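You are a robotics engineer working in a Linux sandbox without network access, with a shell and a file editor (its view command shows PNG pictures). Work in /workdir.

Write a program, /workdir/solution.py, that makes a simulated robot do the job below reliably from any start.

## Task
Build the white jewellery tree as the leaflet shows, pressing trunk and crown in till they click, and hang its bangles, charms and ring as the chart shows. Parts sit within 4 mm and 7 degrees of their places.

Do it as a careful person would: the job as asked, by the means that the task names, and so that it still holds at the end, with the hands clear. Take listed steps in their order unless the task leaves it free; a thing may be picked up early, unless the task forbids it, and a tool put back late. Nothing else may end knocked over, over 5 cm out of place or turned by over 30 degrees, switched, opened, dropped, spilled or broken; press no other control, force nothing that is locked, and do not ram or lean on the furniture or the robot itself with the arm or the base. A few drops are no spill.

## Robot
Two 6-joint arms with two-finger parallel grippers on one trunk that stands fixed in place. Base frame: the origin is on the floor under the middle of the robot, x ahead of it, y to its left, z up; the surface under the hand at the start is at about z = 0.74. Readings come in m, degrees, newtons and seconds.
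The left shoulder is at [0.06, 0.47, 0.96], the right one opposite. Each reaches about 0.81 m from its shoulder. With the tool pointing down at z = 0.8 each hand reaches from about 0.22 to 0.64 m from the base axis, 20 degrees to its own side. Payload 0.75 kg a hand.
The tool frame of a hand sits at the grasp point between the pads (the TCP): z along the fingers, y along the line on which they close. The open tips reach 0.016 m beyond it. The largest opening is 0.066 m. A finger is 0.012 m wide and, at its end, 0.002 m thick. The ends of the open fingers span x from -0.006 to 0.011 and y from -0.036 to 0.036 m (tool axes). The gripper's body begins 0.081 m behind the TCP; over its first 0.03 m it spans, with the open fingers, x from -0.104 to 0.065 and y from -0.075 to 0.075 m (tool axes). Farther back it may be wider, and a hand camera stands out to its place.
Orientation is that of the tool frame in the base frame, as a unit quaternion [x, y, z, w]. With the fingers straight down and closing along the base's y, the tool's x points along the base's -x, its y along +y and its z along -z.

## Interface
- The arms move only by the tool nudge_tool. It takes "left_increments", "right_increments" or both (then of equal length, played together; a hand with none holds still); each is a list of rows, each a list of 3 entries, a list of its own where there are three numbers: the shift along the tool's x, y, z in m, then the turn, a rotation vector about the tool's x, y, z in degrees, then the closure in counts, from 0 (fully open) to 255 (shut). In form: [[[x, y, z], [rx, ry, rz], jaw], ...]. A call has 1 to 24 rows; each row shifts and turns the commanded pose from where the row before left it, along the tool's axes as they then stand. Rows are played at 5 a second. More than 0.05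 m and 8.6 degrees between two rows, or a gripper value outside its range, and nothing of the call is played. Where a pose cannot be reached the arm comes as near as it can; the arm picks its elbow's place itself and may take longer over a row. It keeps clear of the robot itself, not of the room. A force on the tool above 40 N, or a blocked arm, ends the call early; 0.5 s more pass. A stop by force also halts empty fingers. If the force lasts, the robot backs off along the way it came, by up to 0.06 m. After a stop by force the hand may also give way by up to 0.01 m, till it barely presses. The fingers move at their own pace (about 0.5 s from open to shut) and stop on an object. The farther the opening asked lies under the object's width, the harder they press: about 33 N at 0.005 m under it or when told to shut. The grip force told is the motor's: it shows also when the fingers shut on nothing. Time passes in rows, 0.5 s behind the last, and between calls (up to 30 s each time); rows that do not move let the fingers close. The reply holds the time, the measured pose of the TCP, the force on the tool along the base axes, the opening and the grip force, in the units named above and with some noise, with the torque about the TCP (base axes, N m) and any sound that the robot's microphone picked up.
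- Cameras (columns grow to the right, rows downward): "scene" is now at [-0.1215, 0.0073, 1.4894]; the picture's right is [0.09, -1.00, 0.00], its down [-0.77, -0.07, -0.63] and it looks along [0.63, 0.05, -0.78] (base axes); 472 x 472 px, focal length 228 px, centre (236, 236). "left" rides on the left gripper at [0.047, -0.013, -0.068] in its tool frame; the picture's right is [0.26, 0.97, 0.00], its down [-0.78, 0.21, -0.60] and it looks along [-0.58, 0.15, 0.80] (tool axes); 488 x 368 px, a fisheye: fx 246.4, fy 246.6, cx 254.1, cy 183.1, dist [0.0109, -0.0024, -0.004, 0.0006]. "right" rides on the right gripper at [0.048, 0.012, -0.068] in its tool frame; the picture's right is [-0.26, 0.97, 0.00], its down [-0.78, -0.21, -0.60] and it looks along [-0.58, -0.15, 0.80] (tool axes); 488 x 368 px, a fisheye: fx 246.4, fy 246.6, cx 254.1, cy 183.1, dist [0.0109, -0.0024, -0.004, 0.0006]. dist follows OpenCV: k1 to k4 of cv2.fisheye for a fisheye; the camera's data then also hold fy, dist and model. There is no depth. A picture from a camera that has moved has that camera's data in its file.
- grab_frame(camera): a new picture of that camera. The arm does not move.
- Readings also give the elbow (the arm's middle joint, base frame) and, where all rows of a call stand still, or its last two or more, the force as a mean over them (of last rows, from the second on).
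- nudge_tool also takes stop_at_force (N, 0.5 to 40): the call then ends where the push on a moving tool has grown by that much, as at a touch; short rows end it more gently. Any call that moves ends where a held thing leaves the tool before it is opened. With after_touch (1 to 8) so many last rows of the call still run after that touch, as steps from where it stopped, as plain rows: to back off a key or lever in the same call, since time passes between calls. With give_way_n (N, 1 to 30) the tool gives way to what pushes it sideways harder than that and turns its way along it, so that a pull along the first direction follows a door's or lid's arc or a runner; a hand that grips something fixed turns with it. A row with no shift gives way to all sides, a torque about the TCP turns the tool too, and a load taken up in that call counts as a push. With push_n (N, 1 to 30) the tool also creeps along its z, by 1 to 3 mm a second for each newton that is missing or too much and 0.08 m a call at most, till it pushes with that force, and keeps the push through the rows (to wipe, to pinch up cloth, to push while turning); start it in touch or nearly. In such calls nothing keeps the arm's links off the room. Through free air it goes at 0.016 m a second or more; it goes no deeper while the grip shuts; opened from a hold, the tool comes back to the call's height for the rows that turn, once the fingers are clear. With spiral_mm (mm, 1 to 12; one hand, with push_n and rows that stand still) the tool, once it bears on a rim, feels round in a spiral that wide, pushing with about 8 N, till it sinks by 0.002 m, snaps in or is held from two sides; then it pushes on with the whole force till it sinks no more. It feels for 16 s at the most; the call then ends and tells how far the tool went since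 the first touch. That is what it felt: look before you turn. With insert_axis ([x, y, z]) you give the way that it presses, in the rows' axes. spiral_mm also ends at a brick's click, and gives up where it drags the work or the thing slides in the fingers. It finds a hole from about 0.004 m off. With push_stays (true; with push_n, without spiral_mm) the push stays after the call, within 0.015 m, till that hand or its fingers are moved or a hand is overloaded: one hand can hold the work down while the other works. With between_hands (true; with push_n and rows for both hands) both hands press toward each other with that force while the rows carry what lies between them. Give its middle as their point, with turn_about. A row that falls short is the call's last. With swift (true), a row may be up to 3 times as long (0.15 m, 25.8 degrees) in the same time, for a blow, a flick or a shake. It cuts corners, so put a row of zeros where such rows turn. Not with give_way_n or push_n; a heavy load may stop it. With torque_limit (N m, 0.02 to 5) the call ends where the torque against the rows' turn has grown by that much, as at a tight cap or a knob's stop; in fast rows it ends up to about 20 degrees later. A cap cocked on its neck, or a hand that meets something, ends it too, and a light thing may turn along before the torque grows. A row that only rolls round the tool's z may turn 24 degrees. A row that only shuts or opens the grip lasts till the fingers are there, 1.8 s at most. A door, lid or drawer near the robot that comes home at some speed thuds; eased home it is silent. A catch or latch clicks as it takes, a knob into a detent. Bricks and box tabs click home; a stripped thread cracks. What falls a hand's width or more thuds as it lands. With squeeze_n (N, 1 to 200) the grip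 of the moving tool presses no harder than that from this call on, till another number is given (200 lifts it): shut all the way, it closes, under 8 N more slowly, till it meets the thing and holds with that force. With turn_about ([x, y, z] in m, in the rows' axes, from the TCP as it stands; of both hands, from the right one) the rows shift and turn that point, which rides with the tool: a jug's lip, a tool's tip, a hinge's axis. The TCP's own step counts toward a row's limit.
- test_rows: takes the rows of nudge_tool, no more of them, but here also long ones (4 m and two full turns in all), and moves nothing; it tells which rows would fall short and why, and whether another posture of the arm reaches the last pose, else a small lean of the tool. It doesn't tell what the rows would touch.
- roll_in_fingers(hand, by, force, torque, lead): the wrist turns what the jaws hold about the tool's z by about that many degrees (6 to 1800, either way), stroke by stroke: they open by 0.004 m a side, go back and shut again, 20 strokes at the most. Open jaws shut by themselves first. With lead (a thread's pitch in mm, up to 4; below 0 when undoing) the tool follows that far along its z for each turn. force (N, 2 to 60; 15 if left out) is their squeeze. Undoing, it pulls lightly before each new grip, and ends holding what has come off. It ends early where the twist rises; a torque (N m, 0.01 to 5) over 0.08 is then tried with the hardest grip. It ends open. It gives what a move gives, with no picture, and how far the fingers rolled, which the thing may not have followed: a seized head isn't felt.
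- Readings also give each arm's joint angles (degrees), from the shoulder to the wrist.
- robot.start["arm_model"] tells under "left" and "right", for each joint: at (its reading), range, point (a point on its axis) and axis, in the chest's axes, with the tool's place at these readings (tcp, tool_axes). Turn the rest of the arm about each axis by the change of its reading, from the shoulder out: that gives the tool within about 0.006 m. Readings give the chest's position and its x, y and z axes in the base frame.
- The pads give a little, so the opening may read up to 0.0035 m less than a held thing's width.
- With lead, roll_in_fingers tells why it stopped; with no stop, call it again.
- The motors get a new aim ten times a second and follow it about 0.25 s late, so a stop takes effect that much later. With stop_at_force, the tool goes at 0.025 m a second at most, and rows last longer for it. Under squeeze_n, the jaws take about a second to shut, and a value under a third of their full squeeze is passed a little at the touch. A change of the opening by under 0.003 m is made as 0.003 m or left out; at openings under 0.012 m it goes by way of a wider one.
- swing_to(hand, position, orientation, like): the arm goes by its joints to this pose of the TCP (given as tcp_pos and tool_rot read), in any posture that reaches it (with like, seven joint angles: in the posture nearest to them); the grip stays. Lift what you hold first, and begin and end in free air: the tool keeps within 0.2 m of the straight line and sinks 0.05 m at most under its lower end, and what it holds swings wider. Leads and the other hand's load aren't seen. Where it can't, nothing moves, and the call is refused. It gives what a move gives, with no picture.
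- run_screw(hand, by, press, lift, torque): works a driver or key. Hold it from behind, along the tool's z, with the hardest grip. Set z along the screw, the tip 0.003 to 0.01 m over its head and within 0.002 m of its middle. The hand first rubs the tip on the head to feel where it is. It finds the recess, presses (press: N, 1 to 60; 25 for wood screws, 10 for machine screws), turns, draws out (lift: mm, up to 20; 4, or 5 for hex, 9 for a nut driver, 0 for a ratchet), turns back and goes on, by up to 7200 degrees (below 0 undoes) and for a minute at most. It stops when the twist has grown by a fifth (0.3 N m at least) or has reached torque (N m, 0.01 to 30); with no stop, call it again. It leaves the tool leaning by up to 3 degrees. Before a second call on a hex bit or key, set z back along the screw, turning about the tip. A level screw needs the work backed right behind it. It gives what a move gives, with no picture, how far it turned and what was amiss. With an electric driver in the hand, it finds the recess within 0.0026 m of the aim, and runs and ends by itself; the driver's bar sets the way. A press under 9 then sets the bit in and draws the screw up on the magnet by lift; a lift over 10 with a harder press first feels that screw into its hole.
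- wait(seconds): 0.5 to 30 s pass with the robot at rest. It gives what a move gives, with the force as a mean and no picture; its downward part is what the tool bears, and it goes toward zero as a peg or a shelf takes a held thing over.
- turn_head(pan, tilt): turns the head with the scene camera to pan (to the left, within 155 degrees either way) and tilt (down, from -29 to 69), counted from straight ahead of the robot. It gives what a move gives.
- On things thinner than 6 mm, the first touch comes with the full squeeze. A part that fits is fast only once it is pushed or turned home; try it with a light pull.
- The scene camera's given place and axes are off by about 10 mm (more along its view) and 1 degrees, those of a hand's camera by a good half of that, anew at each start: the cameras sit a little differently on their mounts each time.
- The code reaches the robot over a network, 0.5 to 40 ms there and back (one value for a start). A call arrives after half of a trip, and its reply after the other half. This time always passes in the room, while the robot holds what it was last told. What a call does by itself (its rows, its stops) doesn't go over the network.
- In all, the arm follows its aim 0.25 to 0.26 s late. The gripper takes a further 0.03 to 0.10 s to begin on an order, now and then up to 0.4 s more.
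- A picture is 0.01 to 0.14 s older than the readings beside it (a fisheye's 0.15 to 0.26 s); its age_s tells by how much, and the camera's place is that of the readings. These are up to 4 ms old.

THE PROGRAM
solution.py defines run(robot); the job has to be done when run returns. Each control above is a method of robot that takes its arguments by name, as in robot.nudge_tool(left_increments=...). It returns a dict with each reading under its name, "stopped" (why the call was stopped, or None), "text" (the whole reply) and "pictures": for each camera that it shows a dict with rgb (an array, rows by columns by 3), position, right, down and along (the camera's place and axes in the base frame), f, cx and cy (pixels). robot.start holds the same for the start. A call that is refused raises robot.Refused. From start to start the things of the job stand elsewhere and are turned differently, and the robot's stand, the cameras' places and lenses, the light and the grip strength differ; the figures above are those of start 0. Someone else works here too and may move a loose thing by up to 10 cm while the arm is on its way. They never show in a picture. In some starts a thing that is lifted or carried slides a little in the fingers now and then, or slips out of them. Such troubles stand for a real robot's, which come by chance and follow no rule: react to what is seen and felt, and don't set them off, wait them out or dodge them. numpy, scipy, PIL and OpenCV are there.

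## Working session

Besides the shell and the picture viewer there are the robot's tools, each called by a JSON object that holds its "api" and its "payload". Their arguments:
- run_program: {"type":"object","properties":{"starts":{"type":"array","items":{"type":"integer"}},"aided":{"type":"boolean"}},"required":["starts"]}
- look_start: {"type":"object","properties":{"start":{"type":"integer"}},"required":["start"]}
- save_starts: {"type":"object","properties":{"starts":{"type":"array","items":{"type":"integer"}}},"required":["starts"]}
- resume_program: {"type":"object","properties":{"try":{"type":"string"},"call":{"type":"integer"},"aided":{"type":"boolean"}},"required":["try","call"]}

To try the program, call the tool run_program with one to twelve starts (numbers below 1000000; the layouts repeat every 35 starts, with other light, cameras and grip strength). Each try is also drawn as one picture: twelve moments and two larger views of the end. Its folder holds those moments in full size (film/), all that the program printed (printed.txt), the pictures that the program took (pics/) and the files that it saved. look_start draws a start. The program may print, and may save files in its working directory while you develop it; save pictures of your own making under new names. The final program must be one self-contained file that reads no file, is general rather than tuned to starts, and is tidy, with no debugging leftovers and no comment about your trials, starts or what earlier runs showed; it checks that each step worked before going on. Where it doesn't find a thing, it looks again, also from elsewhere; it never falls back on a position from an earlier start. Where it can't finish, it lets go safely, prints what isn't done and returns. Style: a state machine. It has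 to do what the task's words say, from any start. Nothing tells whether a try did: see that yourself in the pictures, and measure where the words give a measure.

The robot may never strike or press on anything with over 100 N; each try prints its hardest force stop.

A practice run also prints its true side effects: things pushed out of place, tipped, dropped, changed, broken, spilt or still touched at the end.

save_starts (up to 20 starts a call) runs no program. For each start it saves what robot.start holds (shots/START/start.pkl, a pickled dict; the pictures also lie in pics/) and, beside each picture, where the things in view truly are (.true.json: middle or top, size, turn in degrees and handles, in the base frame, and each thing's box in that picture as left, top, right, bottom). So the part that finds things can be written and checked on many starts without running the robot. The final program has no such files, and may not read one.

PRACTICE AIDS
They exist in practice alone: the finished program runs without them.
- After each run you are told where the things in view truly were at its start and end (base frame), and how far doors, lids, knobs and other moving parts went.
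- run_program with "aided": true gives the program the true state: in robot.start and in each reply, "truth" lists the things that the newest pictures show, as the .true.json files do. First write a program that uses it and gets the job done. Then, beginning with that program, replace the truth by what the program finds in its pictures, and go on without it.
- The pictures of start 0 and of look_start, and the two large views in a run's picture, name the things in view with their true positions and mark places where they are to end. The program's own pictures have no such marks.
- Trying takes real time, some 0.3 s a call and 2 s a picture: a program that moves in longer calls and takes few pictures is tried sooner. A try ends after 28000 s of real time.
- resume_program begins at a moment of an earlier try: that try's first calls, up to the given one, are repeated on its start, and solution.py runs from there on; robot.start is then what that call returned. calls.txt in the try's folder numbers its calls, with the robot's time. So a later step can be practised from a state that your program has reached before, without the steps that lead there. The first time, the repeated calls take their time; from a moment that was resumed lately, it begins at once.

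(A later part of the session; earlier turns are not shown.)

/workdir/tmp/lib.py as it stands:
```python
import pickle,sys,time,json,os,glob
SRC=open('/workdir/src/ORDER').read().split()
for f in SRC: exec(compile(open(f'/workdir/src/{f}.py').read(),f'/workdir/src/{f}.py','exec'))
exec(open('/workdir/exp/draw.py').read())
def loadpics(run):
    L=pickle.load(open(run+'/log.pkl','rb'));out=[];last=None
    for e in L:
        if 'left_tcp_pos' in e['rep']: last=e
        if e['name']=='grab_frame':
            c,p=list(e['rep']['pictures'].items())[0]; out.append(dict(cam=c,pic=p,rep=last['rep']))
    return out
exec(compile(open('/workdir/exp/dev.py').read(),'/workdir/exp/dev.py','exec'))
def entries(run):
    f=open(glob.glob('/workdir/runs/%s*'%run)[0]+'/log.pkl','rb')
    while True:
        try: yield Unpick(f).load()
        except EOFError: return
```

View /workdir/tmp/b.png

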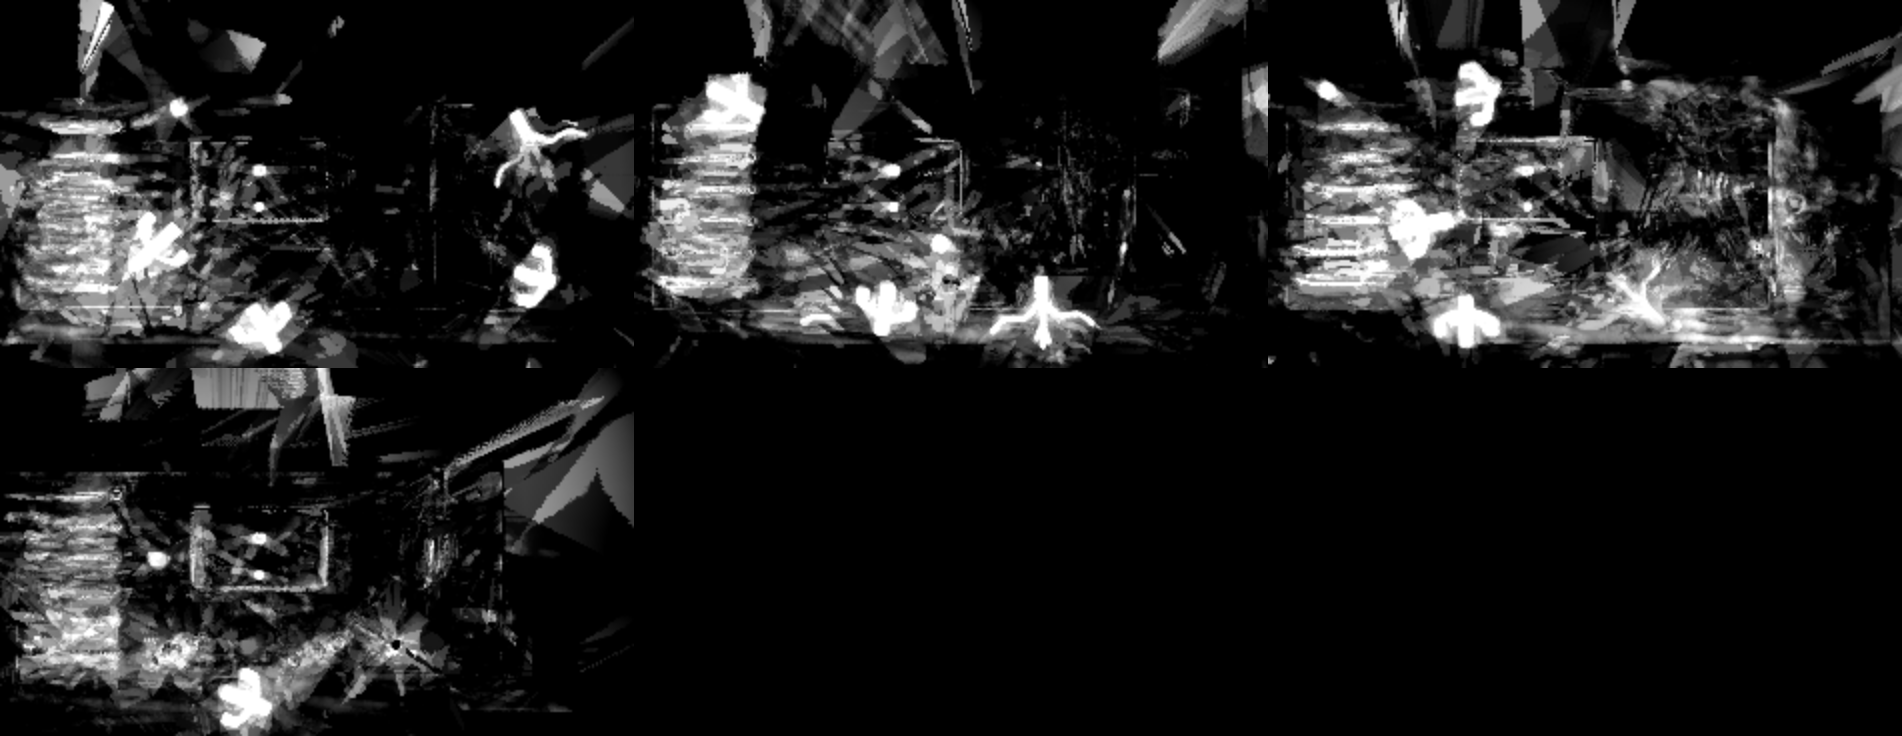

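```bash
cd /workdir; sed -n '1,/^class Space/p' src/arm.py; cat src/plan.py
```

```text
# ------------------------------------------------------------------ an arm

class Setback(Exception):
    """A step has not worked; the state machine decides how to go on."""


LEVERS = np.array([0.65, 0.65, 0.45, 0.15, 0.2, 0.08])
PARKED = rad([-6, -20, 95, 0, 80, 0])
FRICTION_LEAD = rad([[-0.2, 0.15], [-2.8, -0.4], [-0.9, 0.6]])
URGE, STRAIGHT_WRIST = rad([0.04, 0.15, 0.15]), rad(6)
STIFFNESS = np.array([250, 190, 420, 60, 60, 20])


class Arm:
    """Drives one arm, and learns from its camera where the tool truly is.

    The errors are those of the arm's stand (6), of its joint readings (6), of the tool
    in the present posture (6) and of the camera's mount (6), kept by a Kalman filter.
    """

    PLAY = slice(12, 18)
    SPREAD = np.r_[mm(15, 15, 3), rad([0.4, 0.4, 0.6]), rad([1, 1, 1, 2.5, 2, 2.5]),
                   mm(0.5, 0.5, 0.5), rad([0.15] * 3), mm(0.3, 0.5, 0.3), rad([0.2] * 3)]

    def __init__(self, robot, hand):
        self.robot, self.hand, self.gripper = robot, hand, Gripper(hand)
        self.errors, self.cov = np.zeros(24), np.diag(self.SPREAD ** 2)
        self.mount, self.field, self.whites = MOUNT[hand], None, [np.ones(3)] * 3
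        self.tool, self.other, self.held, self.jaw, self.sounds = Node(np.eye(4)), None, None, 0, ""
        self.q = read_joints(hand, robot.start)
        self.aim, self.heading, self.leads = self.q.copy(), np.zeros(3), FRICTION_LEAD.copy()
        self.urge = np.zeros(3)
        self.read(robot.start)

    @property
    def balance(self):
        return np.median(self.whites, 0)

    # What the readings mean

    def read(self, reply):
        q = read_joints(self.hand, reply)
        fade = np.ones(24)
        fade[self.PLAY] = 0.98 * math.exp(-norm(q - self.q) / 0.8)
        self.errors *= fade
        self.cov = self.cov * np.outer(fade, fade) + np.diag((1 - fade ** 2) * self.SPREAD ** 2)
        self.q, self.reply, self.opening = q, reply, reply[self.hand + "_opening"]
        self.tool.local = self.tool_at(q)

    def _stand(self, errors):
        return pose(SHOULDER[self.hand]) @ untwist(errors) @ pose(-SHOULDER[self.hand])

    def tool_at(self, q, errors=None):
        errors = self.errors if errors is None else errors
        return self._stand(errors) @ forward(self.hand, q + errors[6:12]) @ untwist(errors[self.PLAY])

    def camera(self, errors=None):
        errors = self.errors if errors is None else errors
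        return self.tool_at(self.q, errors) @ untwist(errors[18:]) @ self.mount

    def camera_slopes(self):
        back = inv(self.camera())
        return np.array([twist(back @ self.camera(self.errors + step)) / 1e-5 for step in 1e-5 * np.eye(24)]).T

    def camera_node(self):
        node, slopes = Node(self.camera()), self.camera_slopes()
        node.cov = slopes @ self.cov @ slopes.T
        return node

    def learn(self, seen):
        """Take in the camera pose that a picture has shown, fitted with camera_node as its prior."""
        for _ in range(2):
            slopes = self.camera_slopes()
            expected = slopes @ self.cov @ slopes.T
            gain = self.cov @ slopes.T @ np.linalg.inv(expected)
            self.errors += gain @ twist(inv(self.camera()) @ seen.T)
        values, vectors = np.linalg.eigh(self.cov - gain @ (expected - seen.cov) @ gain.T)
        self.cov = vectors * np.maximum(values, 1e-9) @ vectors.T
        self.tool.local = self.tool_at(self.q)

    def solve(self, T):
        """Joint readings of both postures for true tool poses, and their room to the limits."""
        q, room = postures(self.hand, inv(self._stand(self.errors)) @ T @ inv(untwist(self.errors[self.PLAY])))
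        return q - self.errors[6:12], room

    def follow(self, poses, like=None):
        """The joint path through tool poses, keeping the present posture or a given one."""
        path = [self.q if like is None else like]
        for choices in self.solve(np.array(poses))[0]:
            choices = path[-1] + (choices - path[-1] + np.pi) % (2 * np.pi) - np.pi
            path.append(choices[norm(choices - path[-1], axis=1).argmin()])
        return path[1:]

    def links(self, q):
        """Beads that fill the forearm and the wrist."""
        elbow, wrist, _, T = chain(self.hand, q + self.errors[6:12])
        centres = np.stack([elbow + s * (wrist - elbow) for s in np.linspace(0, 1, 8)]
                           + [wrist + 0.035 * T[..., :3, 2]], -2)
        return np.concatenate([apply(self._stand(self.errors), centres), np.full(centres.shape[:-1] + (1,), 0.055)], -1)

    def beads(self):
        hand = self.gripper.beads(self.opening)
        return np.vstack([np.c_[apply(self.tool.T, hand[:, :3]), hand[:, 3] + 0.002], self.links(self.q)])

    # Moving

    def call(self, control, **arguments):
        try:
            reply = control(**arguments)
        except self.robot.Refused as refusal:
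            raise Setback(f"a move of the {self.hand} arm was refused: {refusal}") from None
        self.read(reply)
        self.other.read(reply)
        self.sounds += str(reply.get("heard") or "")
        return reply

    def nudge(self, rows, **options):
        return self.call(self.robot.nudge_tool, **{self.hand + "_increments": rows}, **options)

    def still(self, count):
        return [[[0, 0, 0], [0, 0, 0], self.jaw]] * count

    def swing(self, aim):
        T, self.aim = forward(self.hand, aim), np.array(aim)
        return self.call(self.robot.swing_to, hand=self.hand, position=T[:3, 3].tolist(),
                         orientation=Rotation.from_matrix(T[:3, :3]).as_quat().tolist(),
                         like=np.insert(deg(aim), 2, 0).tolist())

    def ease(self):
        """Command the pose at which the arm stays where it is without pressing."""
        self.heading = np.zeros(3)
        self.swing(self.q + np.r_[self.leads.mean(1), 0, 0, 0])

    def rest(self, rows=1):
        """Take the lead off the joints, so that the arm neither presses nor creeps."""
        self.heading = np.zeros(3)
        self.play([np.r_[self.q[:3] + self.leads.mean(1), self.q[3:]]], rows)

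    def play(self, aims, rest=0):
        """Command joint aims in turn: by rows, but by swings where the wrist passes through straight."""
        rows, skipped = [], 0
        for k, aim in enumerate(aims):
            if abs(aim[4]) < STRAIGHT_WRIST and skipped < 3 and k < len(aims) - 1:
                skipped += 1
            elif skipped or aim[4] * self.aim[4] < 0:
                self._send(rows)
                self._check(self.swing(aim))
                rows, skipped = [], 0
            else:
                distance, angle = gap(forward(self.hand, self.aim), forward(self.hand, aim))
                poses = forward(self.hand, np.linspace(self.aim, aim, 2 + int(max(distance / 0.046, angle / 8))))
                steps = [twist(inv(A) @ B) for A, B in itertools.pairwise(poses)]
                rows += [[step[:3].tolist(), deg(step[3:]).tolist(), self.jaw] for step in steps]
                self.aim = np.array(aim)
        self._send(rows + self.still(rest))
        distance, angle = gap(forward(self.hand, self.aim), forward(self.hand, self.q))
        if distance > 0.1 or angle > 12 or abs(self.aim[3] - self.q[3]) > rad(90):
            self.ease()
            raise Setback(f"the {self.hand} arm has not followed its path")

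    def _send(self, rows):
        for first in range(0, len(rows), 24):
            self._check(self.nudge(rows[first:first + 24]))

    def _check(self, reply):
        if reply["stopped"] or "out of reach" in reply["text"]:
            self.ease()
            raise Setback(reply["stopped"] or f"the {self.hand} arm has fallen short")

    def travel(self, path, pace=0.035, stay=False):
        """Go through joint waypoints, leading each big joint by what its friction takes.

        An arm that is to stay gives up that lead at the end, for it would creep on.
        """
        aims, lead, turned = [], np.r_[(self.aim - self.q)[:3], 0, 0, 0], self.q[:3].copy()
        for a, b in itertools.pairwise([self.q] + list(path)):
            distance, angle = np.sum([gap(*pair) for pair in itertools.pairwise(self.tool_at(np.linspace(a, b, 5)))], 0)
            count = 1 + int(max(distance / pace, angle / 7.5, deg(np.abs(b - a).max()) / 12))
            for q in np.linspace(a, b, count + 1)[1:]:
                for j in range(3):
                    if abs(q[j] - turned[j]) > rad(0.1):
                        self.heading[j], turned[j] = np.sign(q[j] - turned[j]), q[j]
                        lead[j] = self.leads[j, int(self.heading[j] > 0)]
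                aims.append(q + lead)
        self.urge = np.zeros(3)
        if stay:
            self.play(aims + [aims[-1], q + np.r_[self.leads.mean(1), 0, 0, 0]], rest=2)
            dev.note("stay", self.hand, deg(q), deg(self.q - q), self.heading, deg(lead[:3]))
            self.heading[:] = 0
        else:
            self.play(aims, rest=1)
            dev.note("travel", self.hand, deg(q), deg(self.q - q), self.heading, deg(lead[:3]))
            self._note_leads(np.abs(self.heading), 0.5)

    def _note_leads(self, driven, share):
        for j in np.flatnonzero(driven):
            k = int(self.heading[j] > 0)
            seen = np.clip((self.aim - self.q)[j] - FRICTION_LEAD[j, k], -rad(1.5), rad(1.5)) + FRICTION_LEAD[j, k]
            self.leads[j, k] += share * (seen - self.leads[j, k])

    def _miss(self, target, point):
        T = self.tool.T
        return np.r_[apply(target, point) - apply(T, point), 0.035 * rotvec(target[:3, :3] @ T[:3, :3].T)]

    def correct(self, target, point, stir=0):
        """One small step that brings a point of the tool's frame to where a target pose puts it.

        The shoulder and elbow are rough when they turn back, so the wrist stands in where it can.
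        Stirring, the point also goes once round a small level circle.
        """
        miss, J = self._miss(target, point), jacobian(self.hand, self.q + self.errors[6:12])
        J = np.vstack([J[:3] + cross(J[3:].T, self.tool.T[:3, :3] @ point).T, 0.035 * J[3:]])
        options = []
        for shoulder, elbow in itertools.product((0, 1), repeat=2):
            A = J * [1, shoulder, elbow, 1, 1, 1]
            step = np.linalg.solve(A.T @ A + 5e-5 * np.eye(6), A.T @ miss)
            reversals = np.sum((np.sign(step[1:3]) != self.heading[1:]) * [shoulder, elbow])
            options.append((norm(A @ step - miss) + 5e-4 * reversals + 1e-4 * (shoulder + elbow), step))
        step = min(options, key=lambda option: option[0])[1]
        before, lead, driven = self.q, (self.aim - self.q) * [1, 1, 1, 0.6, 0.6, 0.6], np.abs(step[:3]) > rad(0.02)
        for j in np.flatnonzero(driven):
            usual = self.leads[j, int(step[j] > 0)]
            if np.sign(step[j]) != self.heading[j]:
                self.heading[j], self.urge[j] = np.sign(step[j]), 0
                lead[j] += 0.8 * (usual - lead[j])
            else:
                lead[j] = usual + self.heading[j] * self.urge[j] * URGE[j]
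        A = J * [1, 0, 0, 1, 1, 1] * np.c_[[1, 1, 0.5, 1, 1, 1]]
        circle = stir * compass(6)[:6 * bool(stir)] @ np.linalg.solve(A.T @ A + 3e-3 * np.eye(6), A[:3].T).T
        self.play(self.q + step + lead + np.vstack([circle, np.zeros(6)]), rest=1)
        stuck = driven & ((self.q - before)[:3] * self.heading < 0.25 * np.abs(step[:3]))
        self.urge = stuck * np.minimum(self.urge + 1, 8)
        self._note_leads(driven & ~stuck, 0 if stir else 0.6)
        dev.note("settle", self.hand, miss * 1e3, "step", deg(step[:3]), "got", deg(self.q - before)[:3], "lead", deg(self.aim - self.q), self.urge)

    def settle(self, target, within=0.001, point=None, tries=5):
        """Correct until a point that rides with the tool is where the target pose puts it."""
        point = np.zeros(3) if point is None else apply(inv(self.tool.T), point)
        for _ in range(tries):
            if norm(self._miss(target, point).reshape(2, 3), axis=1).max() < within:
                break
            self.correct(target, point)

    def glide(self, target, within=None, point=None, pace=0.012):
        """Move the tool in a straight line; with a tolerance, settle there."""
        start = self.tool.T
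        count = 1 + int(gap(start, target)[0] / pace)
        self.travel(self.follow([blend(start, target, (k + 1) / count) for k in range(count)]), 1.2 * pace)
        if within:
            self.settle(target, within, point)

    def push(self, target, force):
        """Aim at a tool pose, with each joint wound up by its share of a force."""
        q = self.follow([target])[0]
        lead = jacobian(self.hand, q)[:3].T @ force / STIFFNESS
        self.heading = np.sign(q - self.q)[:3]
        share = ramp((q - self.q)[:3], -rad(0.3), rad(0.3))
        share[1] = self.heading[1] = 1
        lead[:3] += self.leads[:, 0] + share * (self.leads[:, 1] - self.leads[:, 0])
        self.play([q + lead], rest=1)

    def set_jaws(self, opening, rest=3, **options):
        self.jaw = int(np.clip(round(255 * (1 - opening / FULL_OPENING)), 0, 255))
        if rest:
            self.nudge(self.still(rest), **options)


# --------------------------------------------------------------- free space

class Space:


# ---------------------------------------------------------- choosing grasps

JAW_SLACK, STANDOFF, LIFT, HANDOVER_COST = 0.012, 0.05, 0.04 * EZ, 8.0


def room_cost(room, least):
    return np.where(room > least, 2.5 * ramp(room, least + 0.005, least) + 0.7 * ramp(room, 0.02, 0), np.inf)


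def lever_cost(grasps):
    """Dislike of holding a part far from its peg, which would make the peg jam."""
    pinch = apply_each(grasps["T"], PINCH[None])[:, 0]
    lever = norm(pinch[:, :2], axis=1)
    return (lever / 0.016) ** 2 + 20 * ramp(lever, 0.038, 0.07) + pinch[:, 2] / 0.1


def by_width(measure, poses, widths):
    """Apply a measure of room to poses in groups of the same jaw opening."""
    room = np.zeros(len(poses))
    for width in np.unique(widths):
        room[widths == width] = measure(poses[widths == width], width)
    return room


class Planner:
    """Finds the cheapest chain of grasps that takes one part from where it is to its place."""

    ALOFT = pose([0, 0, 2.0])

    def __init__(self, scene, part, shunned=(), lenience=0.0):
        self.scene, self.part, self.lenience = scene, part, lenience
        grasps = part.grasps(part.T[2, :3])
        own = Space(scene.arms[0], part.shape.beads + [0, 0, 2.0, 0], [])
        grasps = grasps[by_width(own.hand_room, self.ALOFT @ grasps["T"], grasps["width"]) > -0.0015]
        room = np.min([by_width(own.hand_room, backed(self.ALOFT @ grasps["T"], back), grasps["width"] + JAW_SLACK)
                       for back in (0, 0.025)], 0)
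        grasps["cost"] += 2 * ramp(room, 0.0055, 0.0025)
        for T in shunned:
            grasps["cost"] += 4 * ramp(norm(grasps["T"][:, :3, 2] - T[:3, 2], axis=1), 0.5, 0.1)
        self.grasps = grasps[room > 0.0025]
        self.known = {}

    def rate(self, arm, grasps, forms, dislikes, shifts, least):
        """Costs of holding the part in the best of some equivalent poses and shifting it from there.

        Gives, for each grasp, the cost, the part's pose and the joints at the first shift,
        where the hand also has to come or go along its fingers.
        """
        tools, least = (forms[:, None] @ grasps["T"]).reshape(-1, 4, 4), least - self.lenience
        widths = np.tile(grasps["width"], len(forms)) + JAW_SLACK
        keys = np.c_[tools[:, :3].reshape(-1, 12), widths] @ np.sqrt(np.arange(2.5, 15))
        _, first, spread = np.unique(keys.round(7), return_index=True, return_inverse=True)
        tools, widths = tools[first], widths[first]
        stops = [shifted(tools, shift) for shift in shifts]
        stops += [backed(stops[0], back) for back in (STANDOFF / 2, STANDOFF)]
        q, room = arm.solve(np.array(stops))
        cost = (posture_cost(q, room).max(0) + 0.3 * norm((q[0] - arm.q) * LEVERS, axis=2)
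                + np.where(np.abs(q - q[0]).max((0, 3)) < rad(45), 0, np.inf))
        q, cost = q[:, np.arange(len(tools)), cost.argmin(1)], cost.min(1)
        space, room = self.scene.space(arm, self.part, alone=True), np.where(np.isfinite(cost), 1.0, -1.0)
        for joints in q:
            alive = np.flatnonzero(room > least)
            room[alive] = np.minimum(room[alive], by_width(space.room, joints[alive], widths[alive]))
        cost = (cost + room_cost(room, least))[spread].reshape(len(forms), -1) + np.c_[dislikes]
        form = cost.argmin(0)
        return cost.min(0), forms[form], q[0][spread].reshape(len(forms), -1, 6)[form, np.arange(len(grasps))]

    def picking(self, arm):
        cost, _, q = self.rate(arm, self.grasps, self.part.T[None], [0], [0 * LIFT, LIFT], 0.0008)
        return cost + self.part.stands * lever_cost(self.grasps), q

    def placing(self, arm, grasps):
        part = self.part
        turns, dislikes = part.endings()
        cost, form, q = self.rate(arm, grasps, part.goal @ turns, dislikes, part.way[::-1] @ part.support.T[:3, :3].T, 0.003)
        camera_above = (form @ grasps["T"])[:, 2, 0]
        return cost + bool(part.peg) * (lever_cost(grasps) + 0.5 + 0.5 * camera_above), form, q

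    def onward(self, arm, depth):
        """For each grasp of an arm, the cost of getting the part to its place by so many handovers."""
        if (arm, depth) not in self.known:
            if depth:
                cost, later = np.full(len(self.grasps), np.inf), self.onward(arm.other, depth - 1)
                for k in varied(self.grasps, later, 5):
                    mixed = self.grasps["cost"] + random.uniform(0, 3, len(cost))
                    cost = np.minimum(cost, self.beside(arm.other, self.grasps[k], mixed) + later[k] + HANDOVER_COST)
            else:
                cost = self.placing(arm, self.grasps)[0] + self.grasps["cost"]
            self.known[arm, depth] = cost
        return self.known[arm, depth]

    def beside(self, giver, grasp, cost, most=250):
        """Costs of the other hand's grasps, with the room that the giver's grasp leaves them."""
        beads = np.vstack([giver.gripper.beads(grasp["width"] + slack) for slack in (0, JAW_SLACK)])
        space = Space(giver.other, np.c_[apply(self.ALOFT @ grasp["T"], beads[:, :3]), beads[:, 3]], [])
        best, total = np.argsort(cost)[:min(most, np.isfinite(cost).sum())], np.full(len(cost), np.inf)
        room = by_width(space.hand_room, self.ALOFT @ self.grasps["T"][best], self.grasps["width"][best] + JAW_SLACK)
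        total[best] = cost[best] + room_cost(room, max(0.008 - self.lenience, 0.005))
        return total

    def meeting(self, giver, given, taken):
        """The cost of a place in the air where both hands can hold the part, and their joints there."""
        count, arms = 4000, (giver, giver.other)
        poses = np.tile(np.eye(4), (count, 1, 1))
        poses[:, :3, :3] = Rotation.random(count, random).as_matrix()
        poses[:, :3, 3] = random.uniform([0.28, -0.2, 0.86], [0.46, 0.2, 1.08], (count, 3))
        cost, joints = 6 * (poses[:, 2, 3] - 0.86), []
        for arm, grasp in zip(arms, (given, taken)):
            q, room = arm.solve(np.array([backed(poses @ grasp["T"], back) for back in (0, STANDOFF)]))
            each = (posture_cost(q, room).max(0) + 0.5 * norm((q[0] - arm.q) * LEVERS, axis=2)
                    + np.where(np.abs(q[1] - q[0]).max(2) < rad(40), 0, np.inf))
            joints.append(q[:, np.arange(count), each.argmin(1)])
            cost += each.min(1)
        best = np.argsort(cost)[:min(150, np.isfinite(cost).sum())]
        for arm, q in zip(arms, joints):
            space = self.scene.space(arm, self.part, alone=True)
            for stop in q:
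                best = best[space.room(stop[best], 0.04) > 0.02] if len(best) else best
        beads = self.part.shape.beads
        best = best[space.around(apply_each(poses[best], beads[:, :3]), beads[:, 3]) > 0.02] if len(best) else best
        return (cost[best[0]], joints[0][0, best[0]], joints[1][0, best[0]]) if len(best) else (np.inf, None, None)

    def passing(self, giver, grasp, depths=(1, 2, 3)):
        """The cost of going on by handovers, the other hand's grasp and both arms' joints."""
        best = np.inf, None, None
        for depth in depths:
            if depth * HANDOVER_COST + 4 < best[0]:
                cost = self.beside(giver, grasp, self.onward(giver.other, depth - 1)) + HANDOVER_COST
                for k in varied(self.grasps, cost, 4):
                    if cost[k] + 2 < best[0]:
                        extra, *joints = self.meeting(giver, grasp, self.grasps[k])
                        best = min(best, (cost[k] + extra, self.grasps[k], joints), key=lambda plan: plan[0])
        return best

    def first_grasp(self):
        """The arm, grasp and joints with which to pick the part up, or None."""
        picks = {arm: self.picking(arm) for arm in self.scene.arms}
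        least, choice = np.inf, None
        for depth, arm in itertools.product(range(4), picks):
            cost, q = picks[arm]
            if cost.min() + depth * HANDOVER_COST + 4 * bool(depth) >= least:
                continue
            cost = cost + (self.grasps["cost"] if depth else self.onward(arm, 0))
            later = self.onward(arm.other, depth - 1) + HANDOVER_COST + 2 if depth else np.zeros(1)
            choices = varied(self.grasps, cost, 8 if depth else 1)
            if depth == 1:
                choices += [self.beside(arm.other, self.grasps[k], cost).argmin() for k in varied(self.grasps, later, 5)]
            for k in choices:
                if cost[k] + later.min() < least:
                    total = cost[k] + (self.passing(arm, self.grasps[k], [depth])[0] if depth else 0)
                    if total < least:
                        least, choice = total, (arm, self.grasps[k], q[k])
                        dev.cost = least, depth
        return choice


def varied(grasps, cost, count):
    """Indices of the cheapest grasps that differ well from one another."""
    cost, chosen = cost.copy(), []
    marks = np.c_[grasps["T"][:, :3, 2], (grasps["T"][:, :3, 3] + 0.008 * grasps["T"][:, :3, 2]) / 0.02]
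    while len(chosen) < count and np.isfinite(cost).any():
        chosen.append(cost.argmin())
        cost += 4 * ramp(norm(marks - marks[chosen[-1]], axis=1), 1.2, 0.3)
        cost[chosen[-1]] = np.inf
    return chosen
```

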